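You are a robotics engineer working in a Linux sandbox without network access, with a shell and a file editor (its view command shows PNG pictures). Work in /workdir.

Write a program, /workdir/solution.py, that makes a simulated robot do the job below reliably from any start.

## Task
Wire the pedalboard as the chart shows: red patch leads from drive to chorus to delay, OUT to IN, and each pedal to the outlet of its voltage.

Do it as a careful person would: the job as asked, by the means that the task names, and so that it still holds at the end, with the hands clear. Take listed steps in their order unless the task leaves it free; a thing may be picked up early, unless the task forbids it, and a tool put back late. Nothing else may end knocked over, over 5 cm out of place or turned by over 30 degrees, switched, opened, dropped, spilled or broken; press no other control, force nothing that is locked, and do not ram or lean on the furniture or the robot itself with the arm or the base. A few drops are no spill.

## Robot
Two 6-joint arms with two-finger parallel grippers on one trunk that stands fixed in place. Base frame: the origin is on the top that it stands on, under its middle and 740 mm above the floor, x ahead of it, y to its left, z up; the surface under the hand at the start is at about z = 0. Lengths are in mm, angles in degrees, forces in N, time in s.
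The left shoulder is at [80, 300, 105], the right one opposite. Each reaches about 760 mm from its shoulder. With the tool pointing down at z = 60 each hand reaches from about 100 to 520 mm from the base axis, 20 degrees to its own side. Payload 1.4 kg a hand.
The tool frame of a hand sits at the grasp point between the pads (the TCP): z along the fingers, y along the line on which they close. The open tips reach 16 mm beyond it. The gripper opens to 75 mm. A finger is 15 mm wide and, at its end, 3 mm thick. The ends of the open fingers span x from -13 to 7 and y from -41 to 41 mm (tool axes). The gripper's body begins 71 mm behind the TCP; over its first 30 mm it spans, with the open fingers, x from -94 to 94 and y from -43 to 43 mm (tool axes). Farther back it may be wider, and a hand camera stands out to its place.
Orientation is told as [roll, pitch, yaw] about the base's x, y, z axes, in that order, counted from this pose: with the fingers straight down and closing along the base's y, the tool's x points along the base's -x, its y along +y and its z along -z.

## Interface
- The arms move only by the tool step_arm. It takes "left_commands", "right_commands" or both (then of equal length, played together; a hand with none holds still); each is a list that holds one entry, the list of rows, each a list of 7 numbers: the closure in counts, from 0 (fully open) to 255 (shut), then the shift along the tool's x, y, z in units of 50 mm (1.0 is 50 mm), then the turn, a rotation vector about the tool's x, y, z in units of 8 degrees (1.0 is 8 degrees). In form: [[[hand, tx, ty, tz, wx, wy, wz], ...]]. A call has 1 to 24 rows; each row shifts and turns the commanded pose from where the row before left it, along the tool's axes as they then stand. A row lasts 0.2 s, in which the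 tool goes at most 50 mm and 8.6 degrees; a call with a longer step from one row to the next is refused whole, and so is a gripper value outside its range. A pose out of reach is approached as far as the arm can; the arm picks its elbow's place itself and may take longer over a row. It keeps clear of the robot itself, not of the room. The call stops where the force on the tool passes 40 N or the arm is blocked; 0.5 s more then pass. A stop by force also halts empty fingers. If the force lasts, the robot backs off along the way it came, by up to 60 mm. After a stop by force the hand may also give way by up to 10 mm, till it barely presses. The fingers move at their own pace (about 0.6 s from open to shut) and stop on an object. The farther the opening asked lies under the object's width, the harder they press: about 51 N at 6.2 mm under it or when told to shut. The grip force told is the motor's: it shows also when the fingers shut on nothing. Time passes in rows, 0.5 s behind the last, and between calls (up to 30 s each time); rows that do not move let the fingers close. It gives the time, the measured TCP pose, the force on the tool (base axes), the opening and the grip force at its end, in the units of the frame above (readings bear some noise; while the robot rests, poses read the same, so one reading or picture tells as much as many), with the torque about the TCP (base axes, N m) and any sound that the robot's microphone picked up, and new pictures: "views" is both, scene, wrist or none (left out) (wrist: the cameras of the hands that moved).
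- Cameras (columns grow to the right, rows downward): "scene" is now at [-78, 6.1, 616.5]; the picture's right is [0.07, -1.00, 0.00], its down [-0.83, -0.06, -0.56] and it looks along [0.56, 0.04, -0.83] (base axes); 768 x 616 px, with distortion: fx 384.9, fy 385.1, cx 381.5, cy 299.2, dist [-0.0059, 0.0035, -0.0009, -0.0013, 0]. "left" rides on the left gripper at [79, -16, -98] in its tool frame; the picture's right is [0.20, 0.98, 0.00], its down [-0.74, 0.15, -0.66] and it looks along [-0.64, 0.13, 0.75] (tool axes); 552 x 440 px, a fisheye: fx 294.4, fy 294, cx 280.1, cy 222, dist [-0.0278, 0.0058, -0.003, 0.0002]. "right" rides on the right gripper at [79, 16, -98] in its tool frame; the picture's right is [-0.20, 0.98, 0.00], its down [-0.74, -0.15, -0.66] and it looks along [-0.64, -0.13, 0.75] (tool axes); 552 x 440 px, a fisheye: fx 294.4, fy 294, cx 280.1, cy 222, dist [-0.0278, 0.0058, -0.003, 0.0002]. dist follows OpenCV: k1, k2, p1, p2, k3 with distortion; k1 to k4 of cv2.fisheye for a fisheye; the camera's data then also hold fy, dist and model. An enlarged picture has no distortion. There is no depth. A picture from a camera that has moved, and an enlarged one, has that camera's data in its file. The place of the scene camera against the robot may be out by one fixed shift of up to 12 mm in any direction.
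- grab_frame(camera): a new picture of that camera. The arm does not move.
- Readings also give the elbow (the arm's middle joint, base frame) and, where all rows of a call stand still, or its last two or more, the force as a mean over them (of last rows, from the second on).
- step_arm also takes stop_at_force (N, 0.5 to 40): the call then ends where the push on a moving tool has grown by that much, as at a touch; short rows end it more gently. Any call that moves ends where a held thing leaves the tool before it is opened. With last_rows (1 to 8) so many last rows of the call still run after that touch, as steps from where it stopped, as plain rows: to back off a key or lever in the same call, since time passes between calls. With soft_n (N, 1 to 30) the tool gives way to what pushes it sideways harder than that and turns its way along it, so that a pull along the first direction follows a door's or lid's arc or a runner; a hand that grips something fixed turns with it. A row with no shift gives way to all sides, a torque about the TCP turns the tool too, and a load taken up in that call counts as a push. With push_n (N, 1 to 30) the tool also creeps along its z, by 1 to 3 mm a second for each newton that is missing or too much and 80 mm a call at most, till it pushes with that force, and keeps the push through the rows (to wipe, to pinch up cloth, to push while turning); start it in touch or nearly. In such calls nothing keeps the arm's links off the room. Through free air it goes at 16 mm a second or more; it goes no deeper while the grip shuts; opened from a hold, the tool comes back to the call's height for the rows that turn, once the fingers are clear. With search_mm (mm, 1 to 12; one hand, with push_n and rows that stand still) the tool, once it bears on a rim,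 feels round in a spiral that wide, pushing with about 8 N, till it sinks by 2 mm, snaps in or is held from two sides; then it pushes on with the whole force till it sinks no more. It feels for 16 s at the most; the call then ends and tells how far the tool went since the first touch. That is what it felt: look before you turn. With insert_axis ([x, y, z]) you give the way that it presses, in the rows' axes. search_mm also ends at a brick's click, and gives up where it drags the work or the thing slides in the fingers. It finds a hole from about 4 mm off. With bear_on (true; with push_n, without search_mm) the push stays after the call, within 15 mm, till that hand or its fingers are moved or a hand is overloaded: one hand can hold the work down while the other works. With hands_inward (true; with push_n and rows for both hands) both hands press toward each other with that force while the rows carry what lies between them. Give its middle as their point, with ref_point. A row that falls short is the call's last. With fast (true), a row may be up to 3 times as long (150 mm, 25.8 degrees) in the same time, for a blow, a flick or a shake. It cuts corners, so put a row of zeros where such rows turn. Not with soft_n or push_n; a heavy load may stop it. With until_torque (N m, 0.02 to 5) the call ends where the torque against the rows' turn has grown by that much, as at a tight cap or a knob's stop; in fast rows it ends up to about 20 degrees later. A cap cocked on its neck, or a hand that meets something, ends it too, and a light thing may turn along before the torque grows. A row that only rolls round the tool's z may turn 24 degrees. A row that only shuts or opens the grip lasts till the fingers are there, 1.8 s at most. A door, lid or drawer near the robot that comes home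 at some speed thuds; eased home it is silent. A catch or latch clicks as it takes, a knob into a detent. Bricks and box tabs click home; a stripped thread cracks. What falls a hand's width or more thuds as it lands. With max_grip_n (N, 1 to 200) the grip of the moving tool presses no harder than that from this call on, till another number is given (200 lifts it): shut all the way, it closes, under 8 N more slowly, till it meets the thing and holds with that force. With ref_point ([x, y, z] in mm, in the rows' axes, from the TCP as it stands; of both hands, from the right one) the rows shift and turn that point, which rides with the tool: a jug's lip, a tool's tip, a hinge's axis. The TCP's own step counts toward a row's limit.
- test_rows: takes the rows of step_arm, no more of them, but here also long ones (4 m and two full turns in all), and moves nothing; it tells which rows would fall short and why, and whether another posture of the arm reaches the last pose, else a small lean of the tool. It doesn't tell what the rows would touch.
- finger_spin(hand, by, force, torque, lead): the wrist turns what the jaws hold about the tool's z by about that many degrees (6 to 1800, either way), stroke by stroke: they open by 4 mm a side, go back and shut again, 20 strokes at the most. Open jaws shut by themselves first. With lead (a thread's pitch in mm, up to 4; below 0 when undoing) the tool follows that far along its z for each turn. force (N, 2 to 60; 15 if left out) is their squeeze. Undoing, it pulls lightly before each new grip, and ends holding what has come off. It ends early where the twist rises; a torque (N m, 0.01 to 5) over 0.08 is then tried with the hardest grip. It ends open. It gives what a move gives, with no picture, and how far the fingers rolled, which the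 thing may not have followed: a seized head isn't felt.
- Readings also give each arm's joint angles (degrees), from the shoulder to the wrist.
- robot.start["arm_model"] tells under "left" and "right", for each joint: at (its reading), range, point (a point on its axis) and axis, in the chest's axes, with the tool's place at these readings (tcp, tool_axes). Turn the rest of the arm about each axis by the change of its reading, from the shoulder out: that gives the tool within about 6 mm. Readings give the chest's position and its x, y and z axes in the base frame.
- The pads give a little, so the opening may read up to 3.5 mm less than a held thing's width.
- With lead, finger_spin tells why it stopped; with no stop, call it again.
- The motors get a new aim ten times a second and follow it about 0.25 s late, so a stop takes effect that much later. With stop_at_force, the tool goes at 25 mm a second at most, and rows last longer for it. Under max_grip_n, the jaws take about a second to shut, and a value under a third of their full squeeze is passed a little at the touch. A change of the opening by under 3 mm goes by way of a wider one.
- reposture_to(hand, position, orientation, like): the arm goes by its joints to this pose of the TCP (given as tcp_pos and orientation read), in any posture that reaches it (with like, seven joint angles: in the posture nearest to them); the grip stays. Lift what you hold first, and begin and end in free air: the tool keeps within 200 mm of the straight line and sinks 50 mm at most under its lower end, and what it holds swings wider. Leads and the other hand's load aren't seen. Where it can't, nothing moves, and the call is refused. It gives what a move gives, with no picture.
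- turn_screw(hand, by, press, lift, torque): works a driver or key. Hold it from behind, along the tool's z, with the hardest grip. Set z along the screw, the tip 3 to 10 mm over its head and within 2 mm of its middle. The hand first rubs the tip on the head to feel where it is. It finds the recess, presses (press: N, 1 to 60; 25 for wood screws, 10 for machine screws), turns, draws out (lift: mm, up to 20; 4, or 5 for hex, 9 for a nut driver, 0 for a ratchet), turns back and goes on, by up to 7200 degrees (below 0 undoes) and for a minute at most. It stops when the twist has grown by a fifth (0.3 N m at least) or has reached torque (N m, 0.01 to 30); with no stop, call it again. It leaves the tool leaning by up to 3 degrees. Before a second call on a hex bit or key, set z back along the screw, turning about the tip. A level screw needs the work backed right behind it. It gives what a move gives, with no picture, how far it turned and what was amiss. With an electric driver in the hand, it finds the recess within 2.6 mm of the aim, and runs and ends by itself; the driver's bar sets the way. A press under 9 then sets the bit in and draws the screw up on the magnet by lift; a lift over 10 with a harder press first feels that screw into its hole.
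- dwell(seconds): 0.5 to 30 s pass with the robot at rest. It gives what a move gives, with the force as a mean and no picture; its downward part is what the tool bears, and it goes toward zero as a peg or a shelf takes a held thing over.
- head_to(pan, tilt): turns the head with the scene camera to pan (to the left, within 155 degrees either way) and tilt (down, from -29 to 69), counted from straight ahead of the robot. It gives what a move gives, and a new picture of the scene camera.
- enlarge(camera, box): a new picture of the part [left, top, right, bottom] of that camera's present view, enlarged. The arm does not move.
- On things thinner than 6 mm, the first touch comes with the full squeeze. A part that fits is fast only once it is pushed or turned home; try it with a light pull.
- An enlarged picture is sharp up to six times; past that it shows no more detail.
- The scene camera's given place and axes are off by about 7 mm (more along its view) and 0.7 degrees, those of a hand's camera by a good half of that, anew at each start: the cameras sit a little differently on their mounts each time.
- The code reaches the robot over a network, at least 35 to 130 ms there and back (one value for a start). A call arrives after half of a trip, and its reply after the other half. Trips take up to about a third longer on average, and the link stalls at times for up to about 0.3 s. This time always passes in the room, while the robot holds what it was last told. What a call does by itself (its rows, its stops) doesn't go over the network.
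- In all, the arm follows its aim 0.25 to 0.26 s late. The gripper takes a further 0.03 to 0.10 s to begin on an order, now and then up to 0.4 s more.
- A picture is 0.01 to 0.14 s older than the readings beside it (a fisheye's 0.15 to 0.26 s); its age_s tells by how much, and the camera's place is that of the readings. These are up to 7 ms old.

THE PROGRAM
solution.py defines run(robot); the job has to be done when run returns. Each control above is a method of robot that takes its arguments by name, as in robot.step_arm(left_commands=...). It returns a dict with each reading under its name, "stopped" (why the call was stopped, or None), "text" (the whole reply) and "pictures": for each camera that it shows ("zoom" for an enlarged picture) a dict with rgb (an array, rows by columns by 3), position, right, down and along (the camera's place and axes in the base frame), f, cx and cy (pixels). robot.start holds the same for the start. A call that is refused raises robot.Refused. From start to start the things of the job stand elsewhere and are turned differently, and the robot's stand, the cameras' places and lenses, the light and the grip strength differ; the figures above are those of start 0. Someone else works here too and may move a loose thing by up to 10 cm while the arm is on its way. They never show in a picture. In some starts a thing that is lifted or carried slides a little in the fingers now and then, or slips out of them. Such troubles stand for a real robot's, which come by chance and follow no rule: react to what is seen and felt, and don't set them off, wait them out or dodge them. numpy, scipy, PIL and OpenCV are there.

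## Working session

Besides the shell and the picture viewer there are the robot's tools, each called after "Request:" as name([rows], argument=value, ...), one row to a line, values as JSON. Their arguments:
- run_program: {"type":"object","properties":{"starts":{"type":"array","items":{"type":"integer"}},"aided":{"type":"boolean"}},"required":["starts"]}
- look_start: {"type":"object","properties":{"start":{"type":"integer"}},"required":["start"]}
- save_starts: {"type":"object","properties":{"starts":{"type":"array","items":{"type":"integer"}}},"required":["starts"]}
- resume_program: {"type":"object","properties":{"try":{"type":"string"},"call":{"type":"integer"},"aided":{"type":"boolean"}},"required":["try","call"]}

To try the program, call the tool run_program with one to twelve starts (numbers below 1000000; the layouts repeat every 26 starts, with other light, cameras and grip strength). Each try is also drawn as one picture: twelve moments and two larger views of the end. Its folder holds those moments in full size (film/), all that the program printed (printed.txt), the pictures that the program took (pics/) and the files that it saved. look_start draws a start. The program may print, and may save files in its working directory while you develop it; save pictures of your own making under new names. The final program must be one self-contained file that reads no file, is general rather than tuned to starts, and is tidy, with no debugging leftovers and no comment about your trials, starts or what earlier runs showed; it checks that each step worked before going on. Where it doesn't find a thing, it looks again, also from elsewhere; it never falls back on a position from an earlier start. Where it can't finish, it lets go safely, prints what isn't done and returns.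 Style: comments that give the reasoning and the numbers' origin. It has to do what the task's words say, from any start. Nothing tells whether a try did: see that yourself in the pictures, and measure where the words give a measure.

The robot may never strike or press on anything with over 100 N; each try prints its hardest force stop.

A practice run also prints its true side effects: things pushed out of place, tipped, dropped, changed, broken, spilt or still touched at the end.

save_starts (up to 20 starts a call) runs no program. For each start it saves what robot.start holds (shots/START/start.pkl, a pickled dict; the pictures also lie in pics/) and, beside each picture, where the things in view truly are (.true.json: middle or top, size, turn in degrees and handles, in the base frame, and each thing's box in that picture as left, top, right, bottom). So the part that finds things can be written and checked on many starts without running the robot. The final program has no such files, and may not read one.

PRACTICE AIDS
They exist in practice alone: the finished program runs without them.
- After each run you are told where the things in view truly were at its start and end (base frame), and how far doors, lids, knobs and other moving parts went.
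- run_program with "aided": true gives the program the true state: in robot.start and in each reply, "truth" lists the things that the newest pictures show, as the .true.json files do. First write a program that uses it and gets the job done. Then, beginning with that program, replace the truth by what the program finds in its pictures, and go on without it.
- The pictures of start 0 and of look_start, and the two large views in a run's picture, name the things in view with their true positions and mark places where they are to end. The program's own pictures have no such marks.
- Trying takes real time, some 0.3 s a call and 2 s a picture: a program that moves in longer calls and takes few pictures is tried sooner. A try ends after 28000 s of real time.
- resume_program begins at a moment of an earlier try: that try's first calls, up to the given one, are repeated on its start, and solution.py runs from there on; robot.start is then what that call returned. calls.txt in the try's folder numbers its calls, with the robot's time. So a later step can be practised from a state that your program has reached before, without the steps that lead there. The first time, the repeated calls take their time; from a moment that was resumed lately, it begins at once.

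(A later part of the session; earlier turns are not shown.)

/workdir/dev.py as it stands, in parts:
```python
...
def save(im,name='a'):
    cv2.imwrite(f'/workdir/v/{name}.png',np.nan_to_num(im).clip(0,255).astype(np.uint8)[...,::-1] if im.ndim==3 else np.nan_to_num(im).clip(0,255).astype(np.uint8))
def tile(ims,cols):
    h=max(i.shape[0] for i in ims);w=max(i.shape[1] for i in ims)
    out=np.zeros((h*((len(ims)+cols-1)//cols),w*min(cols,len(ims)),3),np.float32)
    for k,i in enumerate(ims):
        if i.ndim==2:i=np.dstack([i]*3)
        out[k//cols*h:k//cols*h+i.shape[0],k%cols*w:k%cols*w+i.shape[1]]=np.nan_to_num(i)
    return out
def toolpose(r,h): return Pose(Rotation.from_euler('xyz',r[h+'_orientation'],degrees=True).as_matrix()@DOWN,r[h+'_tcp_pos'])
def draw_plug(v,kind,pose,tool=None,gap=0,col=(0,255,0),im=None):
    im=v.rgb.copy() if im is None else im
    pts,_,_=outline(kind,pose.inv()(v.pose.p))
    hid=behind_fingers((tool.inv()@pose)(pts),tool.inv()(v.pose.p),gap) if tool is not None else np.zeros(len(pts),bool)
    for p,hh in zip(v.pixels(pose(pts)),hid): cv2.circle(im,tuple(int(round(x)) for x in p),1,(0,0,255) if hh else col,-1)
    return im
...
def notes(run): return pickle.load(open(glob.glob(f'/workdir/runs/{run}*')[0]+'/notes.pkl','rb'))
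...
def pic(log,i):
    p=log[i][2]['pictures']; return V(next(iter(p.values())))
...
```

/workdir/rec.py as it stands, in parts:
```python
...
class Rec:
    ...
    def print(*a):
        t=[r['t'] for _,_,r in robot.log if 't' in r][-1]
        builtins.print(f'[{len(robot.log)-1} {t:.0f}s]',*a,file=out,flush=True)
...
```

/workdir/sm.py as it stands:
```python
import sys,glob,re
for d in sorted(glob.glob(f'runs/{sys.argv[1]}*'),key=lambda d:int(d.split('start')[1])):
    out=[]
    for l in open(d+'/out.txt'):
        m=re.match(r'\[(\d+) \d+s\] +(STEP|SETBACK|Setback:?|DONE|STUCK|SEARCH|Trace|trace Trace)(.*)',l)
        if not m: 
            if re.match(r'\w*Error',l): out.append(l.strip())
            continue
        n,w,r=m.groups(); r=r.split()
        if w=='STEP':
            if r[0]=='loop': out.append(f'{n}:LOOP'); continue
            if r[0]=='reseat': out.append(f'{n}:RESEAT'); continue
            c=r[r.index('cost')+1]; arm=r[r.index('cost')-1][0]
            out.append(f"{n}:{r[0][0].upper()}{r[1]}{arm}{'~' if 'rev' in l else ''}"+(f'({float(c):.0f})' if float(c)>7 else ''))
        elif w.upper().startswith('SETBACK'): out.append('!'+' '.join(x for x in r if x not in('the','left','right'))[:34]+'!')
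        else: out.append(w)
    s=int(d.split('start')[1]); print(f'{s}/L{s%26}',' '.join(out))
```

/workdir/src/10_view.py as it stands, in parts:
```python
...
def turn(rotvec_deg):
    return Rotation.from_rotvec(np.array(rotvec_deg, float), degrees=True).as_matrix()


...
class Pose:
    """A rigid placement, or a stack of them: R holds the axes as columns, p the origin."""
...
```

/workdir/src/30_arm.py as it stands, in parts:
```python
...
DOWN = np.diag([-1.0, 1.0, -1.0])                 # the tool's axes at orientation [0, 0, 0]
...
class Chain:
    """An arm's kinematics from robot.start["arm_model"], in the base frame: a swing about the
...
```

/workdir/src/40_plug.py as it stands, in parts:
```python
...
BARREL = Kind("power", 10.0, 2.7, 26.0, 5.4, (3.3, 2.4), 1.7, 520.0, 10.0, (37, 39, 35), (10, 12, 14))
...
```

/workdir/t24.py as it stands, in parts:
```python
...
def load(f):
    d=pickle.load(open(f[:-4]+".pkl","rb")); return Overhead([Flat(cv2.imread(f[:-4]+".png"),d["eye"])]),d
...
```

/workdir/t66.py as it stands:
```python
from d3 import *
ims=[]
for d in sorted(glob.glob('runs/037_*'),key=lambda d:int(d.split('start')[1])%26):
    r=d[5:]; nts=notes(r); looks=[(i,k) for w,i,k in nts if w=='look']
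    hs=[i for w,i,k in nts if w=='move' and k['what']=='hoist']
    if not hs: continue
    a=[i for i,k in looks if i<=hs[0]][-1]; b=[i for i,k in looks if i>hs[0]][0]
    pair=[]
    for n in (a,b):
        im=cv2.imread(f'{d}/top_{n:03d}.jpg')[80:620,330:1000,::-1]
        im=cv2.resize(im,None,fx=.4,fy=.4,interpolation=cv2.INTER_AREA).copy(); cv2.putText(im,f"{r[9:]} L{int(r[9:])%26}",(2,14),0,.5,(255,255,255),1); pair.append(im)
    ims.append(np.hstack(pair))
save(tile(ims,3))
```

Request:
run_program(starts=[355,343,350,356,358,338,339,340,341,342,344,348])

```text
start 355: the program ran to its end; ended at 729 s after 657 calls; force stops 0; side effects: none; picture: runs/041_start355/film.png
truly, at the start (base frame, mm): red patch lead middle [184.0, 296.0, 3.0]; patch plug middle [209.0, 194.0, 7.0], turned -9.0 degrees; patch plug middle [169.0, 194.0, 7.0], turned -7.0 degrees; red patch lead middle [249.0, 280.0, 3.0]; patch plug middle [296.0, 187.0, 7.0], turned -153.0 degrees; patch plug middle [258.0, 175.0, 7.0], turned -148.0 degrees; black power lead middle [245.0, -117.0, 3.0]; black power plug middle [163.0, 11.0, 6.0], turned 24.0 degrees; black power plug middle [201.0, 26.0, 6.0], turned 14.0 degrees; black power lead middle [228.0, -69.0, 3.0]; black power plug middle [239.0, 78.0, 5.0], turned -13.0 degrees; black power plug middle [279.0, 75.0, 5.0], turned -9.0 degrees; black power lead middle [366.0, -268.0, 2.0]; black power plug middle [516.0, -256.0, 6.0], turned -83.0 degrees; black power plug middle [514.0, -296.0, 6.0], turned -75.0 degrees; pedalboard middle [409.0, 50.0, 40.0], turned -89.0 degrees
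truly, at the end (base frame, mm): red patch lead middle [231.0, 56.0, 25.0]; patch plug middle [331.0, 87.0, 40.0], turned -87.0 degrees; patch plug middle [332.0, 29.0, 40.0], turned 83.0 degrees; red patch lead middle [228.0, 173.0, 27.0]; patch plug middle [329.0, 205.0, 40.0], turned -88.0 degrees; patch plug middle [330.0, 147.0, 40.0], turned 77.0 degrees; black power lead middle [232.0, 36.0, 27.0]; black power plug middle [322.0, 234.0, 40.0], turned 95.0 degrees; black power plug middle [329.0, -165.0, 40.0], turned -95.0 degrees; black power lead middle [202.0, 6.0, 17.0]; black power plug middle [328.0, -93.0, 40.0], turned -81.0 degrees; black power plug middle [324.0, 116.0, 40.0], turned -78.0 degrees; black power lead middle [212.0, -107.0, 20.0]; black power plug middle [326.0, -2.0, 40.0], turned 95.0 degrees; black power plug middle [329.0, -129.0, 40.0], turned 141.0 degrees; pedalboard middle [409.0, 50.0, 40.0], turned -89.0 degrees

start 343: the program ran to its end; ended at 834 s after 778 calls; force stops 0; side effects: none; picture: runs/041_start343/film.png
truly, at the start (base frame, mm): red patch lead middle [216.0, 229.0, 3.0]; patch plug middle [237.0, 127.0, 7.0], turned -45.0 degrees; patch plug middle [197.0, 127.0, 7.0], turned -53.0 degrees; red patch lead middle [354.0, 281.0, 3.0]; patch plug middle [358.0, 177.0, 7.0], turned -55.0 degrees; patch plug middle [318.0, 183.0, 7.0], turned -63.0 degrees; black power lead middle [299.0, -217.0, 7.0]; black power plug middle [218.0, -93.0, 6.0], turned 12.0 degrees; black power plug middle [255.0, -72.0, 5.0], turned 24.0 degrees; black power lead middle [322.0, -136.0, 4.0]; black power plug middle [330.0, 12.0, 5.0], turned -10.0 degrees; black power plug middle [370.0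, 8.0, 5.0], turned -9.0 degrees; black power lead middle [309.0, -204.0, 4.0]; black power plug middle [449.0, -262.0, 5.0], turned 54.0 degrees; black power plug middle [425.0, -296.0, 5.0], turned -117.0 degrees; pedalboard middle [471.0, 53.0, 40.0], turned -90.0 degrees
truly, at the end (base frame, mm): red patch lead middle [293.0, 62.0, 26.0]; patch plug middle [394.0, 91.0, 40.0], turned -89.0 degrees; patch plug middle [394.0, 33.0, 40.0], turned 74.0 degrees; red patch lead middle [293.0, 179.0, 27.0]; patch plug middle [394.0, 209.0, 40.0], turned -88.0 degrees; patch plug middle [394.0, 151.0, 40.0], turned -48.0 degrees; black power lead middle [334.0, 43.0, 39.0]; black power plug middle [388.0, 238.0, 40.0], turned 92.0 degrees; black power plug middle [387.0, -160.0, 40.0], turned 86.0 degrees; black power lead middle [262.0, -22.0, 22.0]; black power plug middle [388.0, -89.0, 40.0], turned -88.0 degrees; black power plug middle [388.0, 121.0, 40.0], turned -91.0 degrees; black power lead middle [254.0, -56.0, 23.0]; black power plug middle [388.0, -125.0, 40.0], turned 90.0 degrees; black power plug middle [388.0, 3.0, 40.0], turned -84.0 degrees; pedalboard middle [471.0, 53.0, 40.0], turned -90.0 degrees

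start 350: the program ran to its end; ended at 723 s after 635 calls; force stops 0; side effects: none; picture: runs/041_start350/film.png
truly, at the start (base frame, mm): red patch lead middle [224.0, 301.0, 7.0]; patch plug middle [243.0, 200.0, 7.0], turned 14.0 degrees; patch plug middle [204.0, 207.0, 9.0], turned 10.0 degrees; red patch lead middle [310.0, 304.0, 3.0]; patch plug middle [361.0, 210.0, 7.0], turned -123.0 degrees; patch plug middle [323.0, 204.0, 7.0], turned 13.0 degrees; black power lead middle [306.0, -164.0, 3.0]; black power plug middle [231.0, -34.0, 6.0], turned -8.0 degrees; black power plug middle [274.0, -16.0, 6.0], turned -113.0 degrees; black power lead middle [272.0, -52.0, 3.0]; black power plug middle [268.0, 102.0, 5.0], turned -3.0 degrees; black power plug middle [309.0, 89.0, 5.0], turned -4.0 degrees; black power lead middle [375.0, -375.0, 2.0]; black power plug middle [489.0, -277.0, 6.0], turned -50.0 degrees; black power plug middle [511.0, -310.0, 6.0], turned -47.0 degrees; pedalboard middle [471.0, 53.0, 40.0], turned -90.0 degrees
truly, at the end (base frame, mm): red patch lead middle [299.0, 62.0, 30.0]; patch plug middle [394.0, 91.0, 40.0], turned 91.0 degrees; patch plug middle [394.0, 33.0, 40.0], turned 92.0 degrees; red patch lead middle [293.0, 179.0, 26.0]; patch plug middle [394.0, 209.0, 40.0], turned -89.0 degrees; patch plug middle [394.0, 151.0, 40.0], turned 77.0 degrees; black power lead middle [264.0, 14.0, 19.0]; black power plug middle [388.0, -89.0, 40.0], turned -83.0 degrees; black power plug middle [388.0, 121.0, 40.0], turned -80.0 degrees; black power lead middle [320.0, 41.0, 35.0]; black power plug middle [388.0, -161.0, 40.0], turned -97.0 degrees; black power plug middle [388.0, 239.0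, 40.0], turned 93.0 degrees; black power lead middle [253.0, -74.0, 17.0]; black power plug middle [388.0, -125.0, 40.0], turned -89.0 degrees; black power plug middle [388.0, 3.0, 40.0], turned -107.0 degrees; pedalboard middle [471.0, 53.0, 40.0], turned -90.0 degrees

start 356: the program ran to its end; ended at 716 s after 624 calls; force stops 0; side effects: none; picture: runs/041_start356/film.png
truly, at the start (base frame, mm): red patch lead middle [160.0, 320.0, 3.0]; patch plug middle [226.0, 239.0, 7.0], turned -18.0 degrees; patch plug middle [191.0, 220.0, 7.0], turned -25.0 degrees; red patch lead middle [357.0, 312.0, 3.0]; patch plug middle [333.0, 211.0, 7.0], turned -143.0 degrees; patch plug middle [296.0, 227.0, 7.0], turned -52.0 degrees; black power lead middle [269.0, -1.0, 3.0]; black power plug middle [183.0, 122.0, 5.0], turned -152.0 degrees; black power plug middle [218.0, 141.0, 5.0], turned -151.0 degrees; black power lead middle [279.0, -95.0, 3.0]; black power plug middle [288.0, 54.0, 6.0], turned -111.0 degrees; black power plug middle [326.0, 48.0, 6.0], turned -180.0 degrees; black power lead middle [428.0, -154.0, 2.0]; black power plug middle [574.0, -189.0, 6.0], turned -105.0 degrees; black power plug middle [561.0, -226.0, 6.0], turned 58.0 degrees; pedalboard middle [466.0, 127.0, 40.0], turned -91.0 degrees
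truly, at the end (base frame, mm): red patch lead middle [288.0, 142.0, 26.0]; patch plug middle [390.0, 167.0, 40.0], turned -90.0 degrees; patch plug middle [389.0, 109.0, 40.0], turned -89.0 degrees; red patch lead middle [290.0, 256.0, 27.0]; patch plug middle [392.0, 285.0, 40.0], turned -90.0 degrees; patch plug middle [391.0, 227.0, 40.0], turned -76.0 degrees; black power lead middle [306.0, 115.0, 33.0]; black power plug middle [386.0, 314.0, 40.0], turned 93.0 degrees; black power plug middle [379.0, -85.0, 40.0], turned -89.0 degrees; black power lead middle [259.0, 97.0, 24.0]; black power plug middle [384.0, 197.0, 40.0], turned -90.0 degrees; black power plug middle [380.0, -13.0, 40.0], turned 84.0 degrees; black power lead middle [245.0, 12.0, 26.0]; black power plug middle [382.0, 79.0, 40.0], turned -81.0 degrees; black power plug middle [379.0, -49.0, 40.0], turned -90.0 degrees; pedalboard middle [466.0, 127.0, 40.0], turned -91.0 degrees

start 358: the program ran to its end; ended at 748 s after 651 calls; force stops 0; side effects: none; picture: runs/041_start358/film.png
truly, at the start (base frame, mm): red patch lead middle [249.0, 328.0, 3.0]; patch plug middle [269.0, 225.0, 7.0], turned -5.0 degrees; patch plug middle [229.0, 225.0, 7.0], turned -39.0 degrees; red patch lead middle [292.0, 190.0, 3.0]; patch plug middle [323.0, 99.0, 7.0], turned 8.0 degrees; patch plug middle [286.0, 84.0, 7.0], turned -150.0 degrees; black power lead middle [292.0, -190.0, 3.0]; black power plug middle [229.0, -45.0, 6.0], turned 176.0 degrees; black power plug middle [271.0, -48.0, 6.0], turned -33.0 degrees; black power lead middle [299.0, -175.0, 4.0]; black power plug middle [304.0, -22.0, 5.0], turned -10.0 degrees; black power plug middle [343.0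, -33.0, 5.0], turned -11.0 degrees; black power lead middle [322.0, -367.0, 2.0]; black power plug middle [455.0, -296.0, 6.0], turned -62.0 degrees; black power plug middle [469.0, -334.0, 6.0], turned -59.0 degrees; pedalboard middle [461.0, -2.0, 40.0], turned -90.0 degrees
truly, at the end (base frame, mm): red patch lead middle [282.0, 122.0, 27.0]; patch plug middle [383.0, 153.0, 40.0], turned -88.0 degrees; patch plug middle [384.0, 95.0, 40.0], turned -85.0 degrees; red patch lead middle [288.0, 27.0, 25.0]; patch plug middle [384.0, 35.0, 40.0], turned -87.0 degrees; patch plug middle [384.0, -23.0, 40.0], turned 80.0 degrees; black power lead middle [313.0, -17.0, 31.0]; black power plug middle [380.0, -217.0, 40.0], turned 95.0 degrees; black power plug middle [377.0, 183.0, 40.0], turned -89.0 degrees; black power lead middle [255.0, -44.0, 17.0]; black power plug middle [379.0, -145.0, 40.0], turned -84.0 degrees; black power plug middle [377.0, 65.0, 40.0], turned -87.0 degrees; black power lead middle [244.0, -130.0, 17.0]; black power plug middle [379.0, -181.0, 40.0], turned -81.0 degrees; black power plug middle [378.0, -53.0, 40.0], turned 10.0 degrees; pedalboard middle [461.0, -2.0, 40.0], turned -90.0 degrees

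start 338: the program ran to its end; ended at 800 s after 706 calls; force stops 0; side effects: none; picture: runs/041_start338/film.png
truly, at the start (base frame, mm): red patch lead middle [158.0, 316.0, 3.0]; patch plug middle [229.0, 239.0, 7.0], turned -14.0 degrees; patch plug middle [195.0, 218.0, 7.0], turned -22.0 degrees; red patch lead middle [331.0, 256.0, 3.0]; patch plug middle [349.0, 153.0, 7.0], turned -47.0 degrees; patch plug middle [309.0, 154.0, 7.0], turned -55.0 degrees; black power lead middle [218.0, -146.0, 2.0]; black power plug middle [221.0, 5.0, 6.0], turned -1.0 degrees; black power plug middle [261.0, -1.0, 6.0], turned 2.0 degrees; black power lead middle [339.0, -130.0, 2.0]; black power plug middle [314.0, 11.0, 6.0], turned 24.0 degrees; black power plug middle [352.0, 23.0, 6.0], turned 24.0 degrees; black power lead middle [467.0, -275.0, 2.0]; black power plug middle [597.0, -199.0, 6.0], turned -60.0 degrees; black power plug middle [612.0, -236.0, 6.0], turned -56.0 degrees; pedalboard middle [458.0, 83.0, 40.0], turned -90.0 degrees
truly, at the end (base frame, mm): red patch lead middle [285.0, 211.0, 26.0]; patch plug middle [380.0, 181.0, 40.0], turned -87.0 degrees; patch plug middle [380.0, 239.0, 40.0], turned -89.0 degrees; red patch lead middle [279.0, 92.0, 27.0]; patch plug middle [381.0, 121.0, 40.0], turned -89.0 degrees; patch plug middle [381.0, 63.0, 40.0], turned 81.0 degrees; black power lead middle [253.0, 53.0, 23.0]; black power plug middle [374.0, 151.0, 40.0], turned -90.0 degrees; black power plug middle [375.0, -59.0, 40.0], turned -87.0 degrees; black power lead middle [281.0, 70.0, 29.0]; black power plug middle [375.0, -131.0, 40.0], turned -86.0 degrees; black power plug middle [374.0, 269.0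, 40.0], turned -90.0 degrees; black power lead middle [240.0, -45.0, 18.0]; black power plug middle [375.0, -95.0, 40.0], turned 88.0 degrees; black power plug middle [374.0, 33.0, 40.0], turned -99.0 degrees; pedalboard middle [458.0, 83.0, 40.0], turned -90.0 degrees

start 339: the program ran to its end; ended at 669 s after 621 calls; force stops 0; side effects: none; picture: runs/041_start339/film.png
truly, at the start (base frame, mm): red patch lead middle [180.0, 204.0, 3.0]; patch plug middle [220.0, 107.0, 7.0], turned -34.0 degrees; patch plug middle [181.0, 100.0, 7.0], turned -42.0 degrees; red patch lead middle [346.0, 268.0, 3.0]; patch plug middle [348.0, 163.0, 7.0], turned -56.0 degrees; patch plug middle [308.0, 170.0, 7.0], turned -64.0 degrees; black power lead middle [250.0, -223.0, 4.0]; black power plug middle [226.0, -73.0, 6.0], turned 3.0 degrees; black power plug middle [266.0, -75.0, 5.0], turned 3.0 degrees; black power lead middle [321.0, -199.0, 2.0]; black power plug middle [313.0, -48.0, 6.0], turned 3.0 degrees; black power plug middle [352.0, -52.0, 6.0], turned 9.0 degrees; black power lead middle [271.0, -328.0, 3.0]; black power plug middle [420.0, -300.0, 6.0], turned -85.0 degrees; black power plug middle [422.0, -340.0, 6.0], turned -60.0 degrees; pedalboard middle [463.0, -12.0, 40.0], turned -89.0 degrees
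truly, at the end (base frame, mm): red patch lead middle [284.0, -6.0, 28.0]; patch plug middle [386.0, 25.0, 40.0], turned -88.0 degrees; patch plug middle [386.0, -33.0, 40.0], turned 86.0 degrees; red patch lead middle [283.0, 112.0, 26.0]; patch plug middle [384.0, 143.0, 40.0], turned -87.0 degrees; patch plug middle [385.0, 85.0, 40.0], turned 82.0 degrees; black power lead middle [249.0, -56.0, 27.0]; black power plug middle [382.0, -155.0, 40.0], turned -86.0 degrees; black power plug middle [379.0, 55.0, 40.0], turned -91.0 degrees; black power lead middle [288.0, -27.0, 28.0]; black power plug middle [383.0, -227.0, 40.0], turned -86.0 degrees; black power plug middle [377.0, 173.0, 40.0], turned -86.0 degrees; black power lead middle [246.0, -135.0, 26.0]; black power plug middle [380.0, -63.0, 40.0], turned -79.0 degrees; black power plug middle [382.0, -191.0, 40.0], turned -91.0 degrees; pedalboard middle [463.0, -12.0, 40.0], turned -89.0 degrees

start 340: the program ran to its end; ended at 712 s after 629 calls; force stops 0; side effects: none; picture: runs/041_start340/film.png
truly, at the start (base frame, mm): red patch lead middle [184.0, 208.0, 3.0]; patch plug middle [263.0, 139.0, 7.0], turned -8.0 degrees; patch plug middle [231.0, 114.0, 7.0], turned -16.0 degrees; red patch lead middle [329.0, 259.0, 3.0]; patch plug middle [355.0, 157.0, 7.0], turned -43.0 degrees; patch plug middle [315.0, 155.0, 7.0], turned -51.0 degrees; black power lead middle [277.0, -196.0, 2.0]; black power plug middle [226.0, -54.0, 6.0], turned 20.0 degrees; black power plug middle [265.0, -46.0, 6.0], turned 23.0 degrees; black power lead middle [367.0, -169.0, 2.0]; black power plug middle [314.0, -39.0, 6.0], turned 39.0 degrees; black power plug middle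 [348.0, -18.0, 6.0], turned 40.0 degrees; black power lead middle [267.0, -360.0, 2.0]; black power plug middle [417.0, -348.0, 6.0], turned -86.0 degrees; black power plug middle [415.0, -388.0, 6.0], turned -83.0 degrees; pedalboard middle [471.0, 3.0, 40.0], turned -90.0 degrees
truly, at the end (base frame, mm): red patch lead middle [293.0, 11.0, 25.0]; patch plug middle [394.0, 41.0, 40.0], turned -89.0 degrees; patch plug middle [394.0, -17.0, 40.0], turned 85.0 degrees; red patch lead middle [293.0, 130.0, 25.0]; patch plug middle [394.0, 159.0, 40.0], turned -89.0 degrees; patch plug middle [394.0, 101.0, 40.0], turned -60.0 degrees; black power lead middle [263.0, -37.0, 18.0]; black power plug middle [388.0, -139.0, 40.0], turned -75.0 degrees; black power plug middle [388.0, 71.0, 40.0], turned -82.0 degrees; black power lead middle [325.0, -4.0, 28.0]; black power plug middle [388.0, -211.0, 40.0], turned -87.0 degrees; black power plug middle [388.0, 189.0, 40.0], turned 136.0 degrees; black power lead middle [252.0, -117.0, 25.0]; black power plug middle [388.0, -47.0, 40.0], turned -93.0 degrees; black power plug middle [388.0, -175.0, 40.0], turned -88.0 degrees; steel rule middle [170.0, 590.0, 201.0], turned 8.0 degrees

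start 341: the program ran to its end; ended at 815 s after 752 calls; force stops 0; side effects: none; picture: runs/041_start341/film.png
truly, at the start (base frame, mm): red patch lead middle [266.0, 319.0, 3.0]; patch plug middle [275.0, 214.0, 7.0], turned -52.0 degrees; patch plug middle [235.0, 219.0, 7.0], turned -60.0 degrees; red patch lead middle [199.0, 187.0, 3.0]; patch plug middle [265.0, 105.0, 7.0], turned -18.0 degrees; patch plug middle [229.0, 87.0, 7.0], turned -26.0 degrees; black power lead middle [217.0, -224.0, 2.0]; black power plug middle [227.0, -74.0, 6.0], turned -4.0 degrees; black power plug middle [266.0, -82.0, 6.0], turned 0.0 degrees; black power lead middle [348.0, -148.0, 2.0]; black power plug middle [329.0, 2.0, 6.0], turned 7.0 degrees; black power plug middle [369.0, 1.0, 6.0], turned 10.0 degrees; black power lead middle [472.0, -224.0, 28.0]; black power plug middle [616.0, -242.0, 6.0], turned 53.0 degrees; black power plug middle [600.0, -279.0, 6.0], turned 65.0 degrees; pedalboard middle [465.0, 8.0, 40.0], turned -91.0 degrees
truly, at the end (base frame, mm): red patch lead middle [289.0, 136.0, 26.0]; patch plug middle [390.0, 165.0, 40.0], turned -88.0 degrees; patch plug middle [390.0, 107.0, 40.0], turned -74.0 degrees; red patch lead middle [288.0, 19.0, 24.0]; patch plug middle [389.0, 47.0, 40.0], turned -89.0 degrees; patch plug middle [388.0, -11.0, 40.0], turned -78.0 degrees; black power lead middle [318.0, -1.0, 36.0]; black power plug middle [385.0, 195.0, 40.0], turned 89.0 degrees; black power plug middle [379.0, -205.0, 40.0], turned 81.0 degrees; black power lead middle [257.0, -28.0, 18.0]; black power plug middle [380.0, -133.0, 39.0], turned 77.0 degrees; black power plug middle [383.0, 77.0,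 40.0], turned 87.0 degrees; black power lead middle [257.0, -128.0, 19.0]; black power plug middle [382.0, -41.0, 40.0], turned 90.0 degrees; black power plug middle [380.0, -169.0, 40.0], turned 91.0 degrees; pedalboard middle [466.0, 8.0, 40.0], turned -91.0 degrees

start 342: the program ran to its end; ended at 779 s after 716 calls; force stops 0; side effects: none; picture: runs/041_start342/film.png
truly, at the start (base frame, mm): red patch lead middle [178.0, 209.0, 3.0]; patch plug middle [228.0, 117.0, 7.0], turned -28.0 degrees; patch plug middle [190.0, 105.0, 7.0], turned -36.0 degrees; red patch lead middle [340.0, 308.0, 3.0]; patch plug middle [365.0, 207.0, 7.0], turned -43.0 degrees; patch plug middle [326.0, 205.0, 7.0], turned -51.0 degrees; black power lead middle [321.0, -72.0, 2.0]; black power plug middle [310.0, 78.0, 6.0], turned 7.0 degrees; black power plug middle [350.0, 76.0, 6.0], turned 27.0 degrees; black power lead middle [399.0, -148.0, 2.0]; black power plug middle [327.0, -16.0, 6.0], turned -74.0 degrees; black power plug middle [364.0, -1.0, 6.0], turned 44.0 degrees; black power lead middle [315.0, -331.0, 2.0]; black power plug middle [465.0, -342.0, 6.0], turned -94.0 degrees; black power plug middle [457.0, -381.0, 6.0], turned -91.0 degrees; pedalboard middle [471.0, 3.0, 40.0], turned -90.0 degrees
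truly, at the end (base frame, mm): red patch lead middle [293.0, 11.0, 28.0]; patch plug middle [394.0, 41.0, 40.0], turned -89.0 degrees; patch plug middle [394.0, -17.0, 40.0], turned 78.0 degrees; red patch lead middle [293.0, 129.0, 27.0]; patch plug middle [394.0, 159.0, 40.0], turned -89.0 degrees; patch plug middle [394.0, 101.0, 40.0], turned 83.0 degrees; black power lead middle [293.0, -10.0, 28.0]; black power plug middle [388.0, -211.0, 40.0], turned 80.0 degrees; black power plug middle [388.0, 189.0, 40.0], turned -89.0 degrees; black power lead middle [363.0, -185.0, 12.0]; black power plug middle [388.0, -175.0, 40.0], turned -89.0 degrees; black power plug middle [388.0, -47.0, 40.0], turned -87.0 degrees; black power lead middle [266.0, -36.0, 26.0]; black power plug middle [388.0, 71.0, 40.0], turned -97.0 degrees; black power plug middle [388.0, -139.0, 40.0], turned -90.0 degrees; pedalboard middle [471.0, 3.0, 40.0], turned -90.0 degrees

start 344: the program ran to its end; ended at 718 s after 639 calls; force stops 0; side effects: none; picture: runs/041_start344/film.png
truly, at the start (base frame, mm): red patch lead middle [242.0, 355.0, 3.0]; patch plug middle [214.0, 254.0, 7.0], turned -113.0 degrees; patch plug middle [179.0, 272.0, 7.0], turned -39.0 degrees; red patch lead middle [304.0, 413.0, 3.0]; patch plug middle [340.0, 316.0, 7.0], turned -158.0 degrees; patch plug middle [301.0, 308.0, 7.0], turned -3.0 degrees; black power lead middle [277.0, 70.0, 2.0]; black power plug middle [300.0, 216.0, 6.0], turned -7.0 degrees; black power plug middle [339.0, 208.0, 6.0], turned -6.0 degrees; black power lead middle [363.0, -100.0, 2.0]; black power plug middle [311.0, 42.0, 6.0], turned 20.0 degrees; black power plug middle [350.0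, 50.0, 6.0], turned 23.0 degrees; black power lead middle [410.0, -319.0, 2.0]; black power plug middle [520.0, -216.0, 6.0], turned -47.0 degrees; black power plug middle [543.0, -249.0, 6.0], turned -44.0 degrees; pedalboard middle [463.0, 105.0, 40.0], turned -91.0 degrees
truly, at the end (base frame, mm): red patch lead middle [285.0, 116.0, 25.0]; patch plug middle [387.0, 144.0, 40.0], turned -89.0 degrees; patch plug middle [386.0, 86.0, 40.0], turned 79.0 degrees; red patch lead middle [286.0, 234.0, 26.0]; patch plug middle [388.0, 262.0, 40.0], turned -89.0 degrees; patch plug middle [387.0, 204.0, 40.0], turned 76.0 degrees; black power lead middle [255.0, 68.0, 17.0]; black power plug middle [378.0, -36.0, 40.0], turned -76.0 degrees; black power plug middle [381.0, 174.0, 40.0], turned 98.0 degrees; black power lead middle [283.0, 95.0, 26.0]; black power plug middle [377.0, -107.0, 40.0], turned -87.0 degrees; black power plug middle [382.0, 292.0, 40.0], turned -89.0 degrees; black power lead middle [244.0, -19.0, 17.0]; black power plug middle [378.0, -72.0, 40.0], turned 95.0 degrees; black power plug middle [379.0, 56.0, 40.0], turned -109.0 degrees; pedalboard middle [463.0, 105.0, 40.0], turned -91.0 degrees

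start 348: the program ran to its end; ended at 822 s after 725 calls; force stops 0; side effects: none; picture: runs/041_start348/film.png
truly, at the start (base frame, mm): red patch lead middle [197.0, 378.0, 3.0]; patch plug middle [225.0, 277.0, 7.0], turned -41.0 degrees; patch plug middle [186.0, 274.0, 7.0], turned -49.0 degrees; red patch lead middle [271.0, 326.0, 3.0]; patch plug middle [311.0, 229.0, 7.0], turned -35.0 degrees; patch plug middle [271.0, 222.0, 7.0], turned -43.0 degrees; black power lead middle [186.0, -177.0, 2.0]; black power plug middle [190.0, -26.0, 6.0], turned -2.0 degrees; black power plug middle [230.0, -33.0, 6.0], turned 1.0 degrees; black power lead middle [306.0, -34.0, 2.0]; black power plug middle [212.0, 84.0, 6.0], turned 38.0 degrees; black power plug middle [247.0, 105.0, 6.0], turned 41.0 degrees; black power lead middle [301.0, -335.0, 2.0]; black power plug middle [435.0, -265.0, 6.0], turned -63.0 degrees; black power plug middle [448.0, -303.0, 6.0], turned -60.0 degrees; pedalboard middle [413.0, 60.0, 40.0], turned -90.0 degrees
truly, at the end (base frame, mm): red patch lead middle [241.0, 188.0, 25.0]; patch plug middle [337.0, 158.0, 40.0], turned -88.0 degrees; patch plug middle [337.0, 216.0, 40.0], turned -89.0 degrees; red patch lead middle [235.0, 71.0, 27.0]; patch plug middle [336.0, 98.0, 40.0], turned -89.0 degrees; patch plug middle [336.0, 40.0, 40.0], turned 55.0 degrees; black power lead middle [207.0, 17.0, 22.0]; black power plug middle [330.0, 128.0, 40.0], turned -92.0 degrees; black power plug middle [329.0, -82.0, 40.0], turned -80.0 degrees; black power lead middle [241.0, 49.0, 29.0]; black power plug middle [329.0, -154.0, 40.0], turned -88.0 degrees; black power plug middle [331.0, 246.0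, 40.0], turned -87.0 degrees; black power lead middle [203.0, -87.0, 18.0]; black power plug middle [329.0, -118.0, 40.0], turned 120.0 degrees; black power plug middle [329.0, 9.0, 40.0], turned -160.0 degrees; pedalboard middle [413.0, 59.0, 40.0], turned -90.0 degrees
```

```bash
cd /workdir && python sm.py 041 | cut -c1-520; grep -h "Setback\|refused\|short:\|SEARCH" runs/041_*/out.txt | cut -c1-200; cat > t81.py <<'E'
from dev import *
import glob,os
np.set_printoptions(precision=0,suppress=True,linewidth=200)
for d in sorted(glob.glob('runs/%s_*'%sys.argv[1])):
    L=pickle.load(open(d+'/log.pkl','rb'))
    out=[]
    for h in ('right',):
        ch=Chain(L[0][2],h)
        cmd=toolpose(L[0][2],h); rs=[]
        for i,(n,k,r) in enumerate(L):
            if n=='step_arm' and h+'_commands' in k:
                for row in k[h+'_commands'][0]:
                    cmd=cmd@Pose(turn(np.array(row[4:])*8),np.array(row[1:4])*50)
                    w=cmd(ch.wrist)-ch.points[0]; rs.append((np.hypot(*w[:2]),cmd.p[2],i))
            if n=='step_arm' and r['stopped']: cmd=toolpose(r,h)
            if n=='reposture_to' and k['hand']==h: cmd=Pose(Rotation.from_euler('xyz',k['orientation'],degrees=True).as_matrix()@DOWN,k['position'])
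        out.append(np.array(min(rs)))
    heard=[(i,r['heard']) for i,(n,k,r) in enumerate(L) if r.get('heard') and 'snap' not in str(r['heard'])]
    print(os.path.basename(d),*out,heard)
E
python t81.py 041 | cut -c1-400; sed -i 's/037_/041_/' t66.py; python t66.py
```

```text
338/L0 51:H6r 117:H4r 177:P2l 230:P3l 281:C1r~(22) 307:P0l 359:P1l 403:C5r 444:P5l 496:C7r 537:P7l 581:H8r 649:P9r DONE
339/L1 46:H4r 102:H8r 154:P1l 212:P0r 258:P3l(17) 314:P2l 357:C9r 402:P9l 450:P5r 510:H6r 564:P7r DONE
340/L2 46:H4r 112:H6r 166:P3l 222:P2r 268:P1l(14) 318:P0l 361:C7r 400:P7l 451:P5r 517:H8r 572:P9r DONE
341/L3 44:T8r !arm was stopped (stopped in row 1 ! 59:T8r !arm was stopped (stopped in row 1 ! 74:T9r 103:H6r 161:H4r 215:P0l 263:P1r 306:P3l(16) 366:P2l 411:C5r 456:C5r(7) !hand holds 0.0 mm instead of 10.8! 477:T5r(11) 503:P5l 554:P7r 619:H8r 674:P9r DONE
342/L4 53:T7r(13) 83:T7r(15) 111:P7r 159:C6l~ 187:P6r 241:H8r 295:P2l 348:P3r 401:P1l(19) 457:P0l 503:C9r 544:P9l 593:H4r 648:P5r DONE
343/L5 46:H8r 108:H4r 168:P0l 223:P1r 275:P3l(11) 326:P2l 368:C5r 415:C5r(8) !hand holds 0.7 mm instead of 10.8! 435:T5r(10) 463:P5l 511:P9r 585:T7r(22) 613:C7r~(25) 655:H7r 713:P6r DONE
344/L6 46:H4r 107:H8r 163:P2l(12) 228:P3l 277:P1l(18) 327:P0l 368:P9l 426:C5r 469:P5l 517:H6r 579:P7r DONE
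348/L10 46:H8r 106:H6r 165:P1l(15) 219:P0l 267:C2l(24) 294:P3l(20) 352:P2l 397:C7r 442:P7l 490:P9r 554:H4r 613:P5r 680:LOOP !arm was stopped (stopped in row 1 ! 701:LOOP DONE
350/L12 50:H6r 116:H8r 171:P3l(10) 233:P2l 274:P0l(14) 320:P1l 362:C9r 404:P9l 453:P7r 519:H4r 578:P5r DONE
355/L17 46:H8r 108:H7r 169:P3l(10) 222:P2r 270:P1l(12) 318:P0l 358:C6r 402:P6l 453:P9r 515:H4r 573:P5r 633:LOOP DONE
356/L18 46:H8r 112:H4r 172:P1l 227:P0l 272:P3l(7) 323:P2l 363:P5l 420:C9r 460:P9l 504:H7r 562:P6r DONE
358/L20 46:H8r 108:T5r 132:H4r 185:P1l 233:P0r 277:P3l(18) 337:P2l 382:C5r 423:P5l 470:P9r 530:H6r 587:P7r DONE
[51 70s] Setback: the right arm was stopped (stopped in row 1 (right hand): the held thing left the tool; the commanded pose is now the measured one)
[66 88s] Setback: the right arm was stopped (stopped in row 1 (right hand): the held thing left the tool; the commanded pose is now the measured one)
[465 524s] Setback: the right hand holds 0.0 mm instead of 10.8
[424 486s] Setback: the right hand holds 0.7 mm instead of 10.8
[688 788s] Setback: the right arm was stopped (stopped in row 1 (right hand): the held thing left the tool; the commanded pose is now the measured one)
041_start338 [ 57. 358. 146.] []
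041_start339 [ 42. 536.  70.] []
041_start340 [ 66. 361.  76.] []
041_start341 [ 70. 549. 186.] []
041_start342 [ 58. 381. 622.] []
041_start343 [ 44. 558. 679.] []
041_start344 [ 63. 360. 546.] []
041_start348 [ 57. 544. 132.] []
041_start350 [ 53. 362. 146.] []
041_start355 [ 45. 570. 134.] []
041_start356 [ 50. 571. 142.] []
041_start358 [ 57. 557. 157.] []
```

View /workdir/v/a.png

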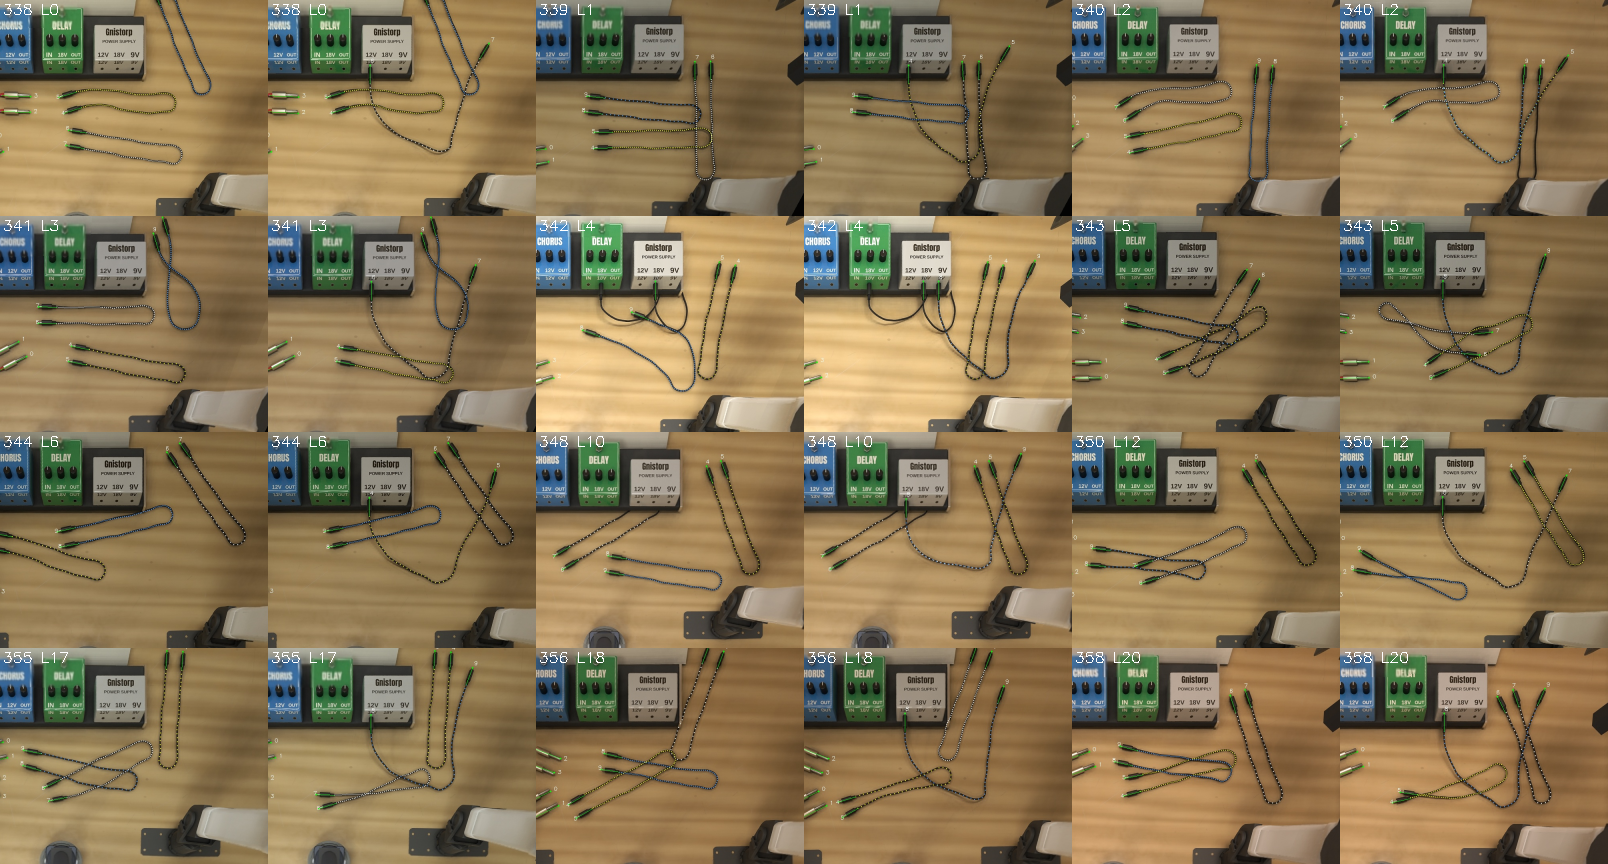

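```bash
cd /workdir && awk -F'[][ ]' '$2>=405 && $2<=505' runs/041_start341/out.txt | cut -c1-220; echo; awk -F'[][ ]' '$2>=365 && $2<=436' runs/041_start343/out.txt | cut -c1-220; ls runs/041_start341/top_* runs/041_start343/top_* | tr '\n' ' '; cat tops.py
```

```text
[409 465s] look base [-388.1  -21.6] 1.1 [None, None, None, None, None, 1.0, None, 1.0, 1.0, 1.0] mates 0-1:14 2-3:14 4-5:14 6-7:14 8-9:14
[411 465s] STEP carry 5 [  54.3 -467. ] -32 right cost 5.7 None ([-115.0, -110.0], -40) ('pitch', 20, '')
[413 472s]    fit 0.58 [ 0.3  0.9 -0.7] [-0.   0.3 -0.2]
[414 473s]    down 19.0 [ 1.7 -0.1  3.2 -0.  -0.4 -0.1] [-0.1 -0.5  2.4]
[415 474s]    down 16.0 [-0.1 -0.1 -0.  -0.3 -0.3 -0. ] [-0.2 -0.2  3.3]
[416 475s]    down 6.5 [-1.6 -1.3 -0.2 -0.1  0.3 -0.3] [-0.2  0.3  2.1]
[417 476s]    round 11.5 0.1
[418 477s]    down -1 [ 0.9 -0.2  1.7 -0.1  0.1  0.2] [0.7 0.1 2.9]
[424 482s]    gap 9.4
[452 505s] look base [-388.1  -21.6] 1.1 [None, None, None, None, None, 1.0, None, 1.0, 1.0, 1.0] mates 0-1:14 2-3:14 4-5:14 6-7:14 8-9:14
[456 505s] STEP carry 5 [ -94.8 -105.1] 91 right cost 7.1 None ([-100.0, -95.0], -40) ('pitch', 20, '')
[458 515s]    wider 0.26 0.64
[458 515s]    fit 0.64 [ 5.3  5.  10.5] [  0.   21.7 -13.3]
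[458 515s]    tilted -21.496911568488528 [0. 0. 0. 0. 0. 0.]
[460 518s]    down 19.0 [ 0.4 -1.1 -0.8 -0.1 -0.1 -0. ] [ 0.1 -1.   3.2]
[461 519s]    down 16.0 [-0.9  0.8 -1.8 -0.2  0.2 -0.2] [ 0.1 -2.3  1.9]
[462 520s]    down 6.5 [ 0.4 -0.1  0.7  0.   0.  -0.1] [-0.9  0.1  2.6]
[463 522s]    round 11.7 0.1
[464 522s]    down -1 [ 0.1  1.1  2.7 -0.  -0.2 -0.1] [0.5 0.7 2.5]
[465 524s]    trace 
[465 524s] Setback: the right hand holds 0.0 mm instead of 10.8
[472 530s] look base [-388.1  -21.7] 1.1 [None, None, None, None, None, 1.0, None, 1.0, 1.0, 1.0] mates 0-1:14 2-3:14 4-5:14 6-7:14 8-9:14
[477 530s] STEP tow 5 [ -93.4 -110.2] 79 right cost 10.6 None ([-142.0, -142.0], 16) ([-103.0, -152.0], [-183.0, -152.0])
[479 539s]    cable at (np.float64(0.9914305643741934), array([-0.7,  0.4,  0. ]))
[480 540s]    down 19.0 [ 1.2  0.5  1.8  0.  -0.  -0.2] [ 0.6 -0.4  2.9]
[481 541s]    down 16.0 [ 0.7  0.2  0.3  0.1 -0.2  0. ] [ 0.8 -0.3  2.1]
[482 542s]    down -2 [ 0.3  0.1  5.7  0.2 -0.2  0.1] [ 0.1 -0.4  7.6]
[483 543s]    pinch 2.0 52.6
[495 552s]    towed 1.6 [-0.5 -2.4  2.4 -0.7  0.4 -0. ] [ 0.9 -0.7  2.7]
[502 557s] look base [-388.1  -21.6] 1.1 [None, None, None, None, None, 1.0, None, 1.0, 1.0, 1.0] mates 0-1:14 2-3:14 4-5:14 6-7:14 8-9:14
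[503 557s] STEP plug 5 [-122.1 -125.3] 46 left cost 2.6 ('drive', 1) None ('pitch', 20, '')
[505 565s]    fit 0.52 [ 0.4 -2.1  1.5] [-0.   0.9  1.4]

[366 426s] look base [-403.1  -48.9] -0.6 [None, None, None, None, None, 1.0, 0.9, 0.9, None, 1.0] mates 0-1:14 2-3:14 4-5:14 6-7:14 8-9:14
[368 426s] STEP carry 5 [  85.4 -460.4] -25 right cost 6.1 None ([-130.0, -95.0], -40) ('pitch', 20, '')
[370 433s]    fit 0.53 [ 0.5 -9.4 -2.1] [ 0.   0.1 -1.1]
[371 435s]    down 19.0 [ 2.6  0.6  1.6 -0.1 -0.5  0.1] [-0.7  1.5  1.6]
[372 436s]    down 16.0 [-0.1 -1.3 -1.1 -0.2 -0.2 -0.2] [1.1 0.4 3.9]
[373 437s]    down 6.5 [0.6 1.2 0.7 0.2 0.3 0.1] [-0.8  0.2  2.5]
[374 438s]    round 12.3 0.0
[375 439s]    down -1 [-1.4 -1.2  0.6 -0.1  0.2 -0.1] [0.8 1.1 5.8]
[381 444s]    gap 9.4
[411 468s] look base [-403.1  -48.9] -0.6 [None, None, None, None, None, 1.0, 0.86, 0.9, None, 1.0] mates 0-1:14 2-3:14 4-5:14 6-7:14 8-9:14
[415 468s] STEP carry 5 [-111.3  -94.6] 105 right cost 7.7 None ([-130.0, -80.0], -20) ('pitch', 20, '')
[417 478s]    wider 0.26 0.63
[417 478s]    fit 0.63 [9.1 3.9 2.8] [  0.   18.8 -14.8]
[417 478s]    tilted -18.555694190625132 [0. 0. 0. 0. 0. 0.]
[419 481s]    down 19.0 [-0.6 -1.7 -1.1 -0.4  0.1 -0.2] [-0.  -1.4  1.9]
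[420 482s]    down 16.0 [ 0.9  1.4  1.1  0.3 -0.2  0.1] [-0.1 -0.1  3. ]
[421 483s]    down 6.5 [-0.9 -0.8 -1.8 -0.2  0.2  0. ] [ 0.9 -0.3  1.8]
[422 484s]    round 11.4 0.1
[423 485s]    down -1 [ 2.4 -0.8  2.9  0.1 -0.3  0. ] [-0.1  0.7  3.3]
[424 486s]    trace 
[424 486s] Setback: the right hand holds 0.7 mm instead of 10.8
[431 492s] look base [-403.1  -48.9] -0.6 [None, None, None, None, None, 1.0, 0.85, 0.91, None, 1.0] mates 0-1:14 2-3:14 4-5:14 6-7:14 8-9:14
[435 492s] STEP tow 5 [-111.   -98.4] 92 right cost 9.7 None ([-149.0, -141.0], 29) ([-109.0, -141.0], [-187.0, -162.0])
runs/041_start341/top_006.jpg runs/041_start341/top_025.jpg runs/041_start341/top_044.jpg runs/041_start341/top_059.jpg runs/041_start341/top_074.jpg runs/041_start341/top_101.jpg runs/041_start341/top_159.jpg runs/041_start341/top_214.jpg runs/041_start341/top_262.jpg runs/041_start341/top_305.jpg runs/041_start341/top_365.jpg runs/041_start341/top_409.jpg runs/041_start341/top_452.jpg runs/041_start341/top_472.jpg runs/041_start341/top_502.jpg runs/041_start341/top_553.jpg runs/041_start341/top_617.jpg runs/041_start341/top_673.jpg runs/041_start341/top_748.jpg runs/041_start343/top_006.jpg runs/041_start343/top_025.jpg runs/041_start343/top_044.jpg runs/041_start343/top_106.jpg runs/041_start343/top_167.jpg runs/041_start343/top_222.jpg runs/041_start343/top_274.jpg runs/041_start343/top_325.jpg runs/041_start343/top_366.jpg runs/041_start343/top_411.jpg runs/041_start343/top_431.jpg runs/041_start343/top_462.jpg runs/041_start343/top_510.jpg runs/041_start343/top_576.jpg runs/041_start343/top_604.jpg runs/041_start343/top_649.jpg runs/041_start343/top_712.jpg runs/041_start343/top_774.jpg from dev import *
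# tops.py RUN[:call,call..] ...   (the last look up to that call; -1 = last)
ims=[]
for a in sys.argv[1:]:
    run,_,calls=a.partition(':')
    d=glob.glob(f'runs/{run.replace("/","_start")}*')[0]; num=lambda f:int(f.split('_')[-1][:-4]); fs=sorted(glob.glob(d+'/top_*.jpg'),key=num)
    if calls: fs=[fs[int(c)] if int(c)<0 else [f for f in fs if num(f)<=int(c)][-1] for c in calls.split(',')]
    for f in fs:
        im=cv2.imread(f)[:,:,::-1][150:610,110:900].copy(); cv2.putText(im,run.split('/')[-1]+':'+f.split('_')[-1][:-4],(5,20),0,.7,(255,255,255),2); ims.append(im)
k=1 if len(ims)<=4 else .66
save(tile([cv2.resize(im,None,fx=k,fy=k,interpolation=cv2.INTER_AREA) for im in ims],min(len(ims),2 if len(ims)<=4 else 3)))
```

```bash
cd /workdir && cat > t82.py <<'E'
from dev import *
ims=[]
for r,n,t in (('041_start341',458,452),('041_start343',417,411)):
    L=loadlog(r); k=[k for w,i,k in notes(r) if w=='fit' and i==n][0]
    v=pic(L,n); v.pose=Pose(*k['view'])
    im=draw_plug(v,BARREL,Pose(*k['plug'])); im=draw_plug(v,BARREL,Pose(*k['guess']),col=(255,0,255),im=im)
    print(Pose(*k['plug'])([0*X,-36*X]), k['tool'][1])
    top=cv2.imread(f'runs/{r}/top_{t}.jpg')[150:610,300:900,::-1]
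    ims+=[top,cv2.resize(im,(460,460))]
save(tile(ims,2))
E
python t82.py
```

```text
[[ -92.1   -80.24    2.7 ]
 [ -99.63 -112.88   15.89]] [ -92.99 -120.77   41.55]
[[-113.69  -65.23   -3.25]
 [-114.1   -99.35    8.21]] [-107.61 -108.33   40.81]
```

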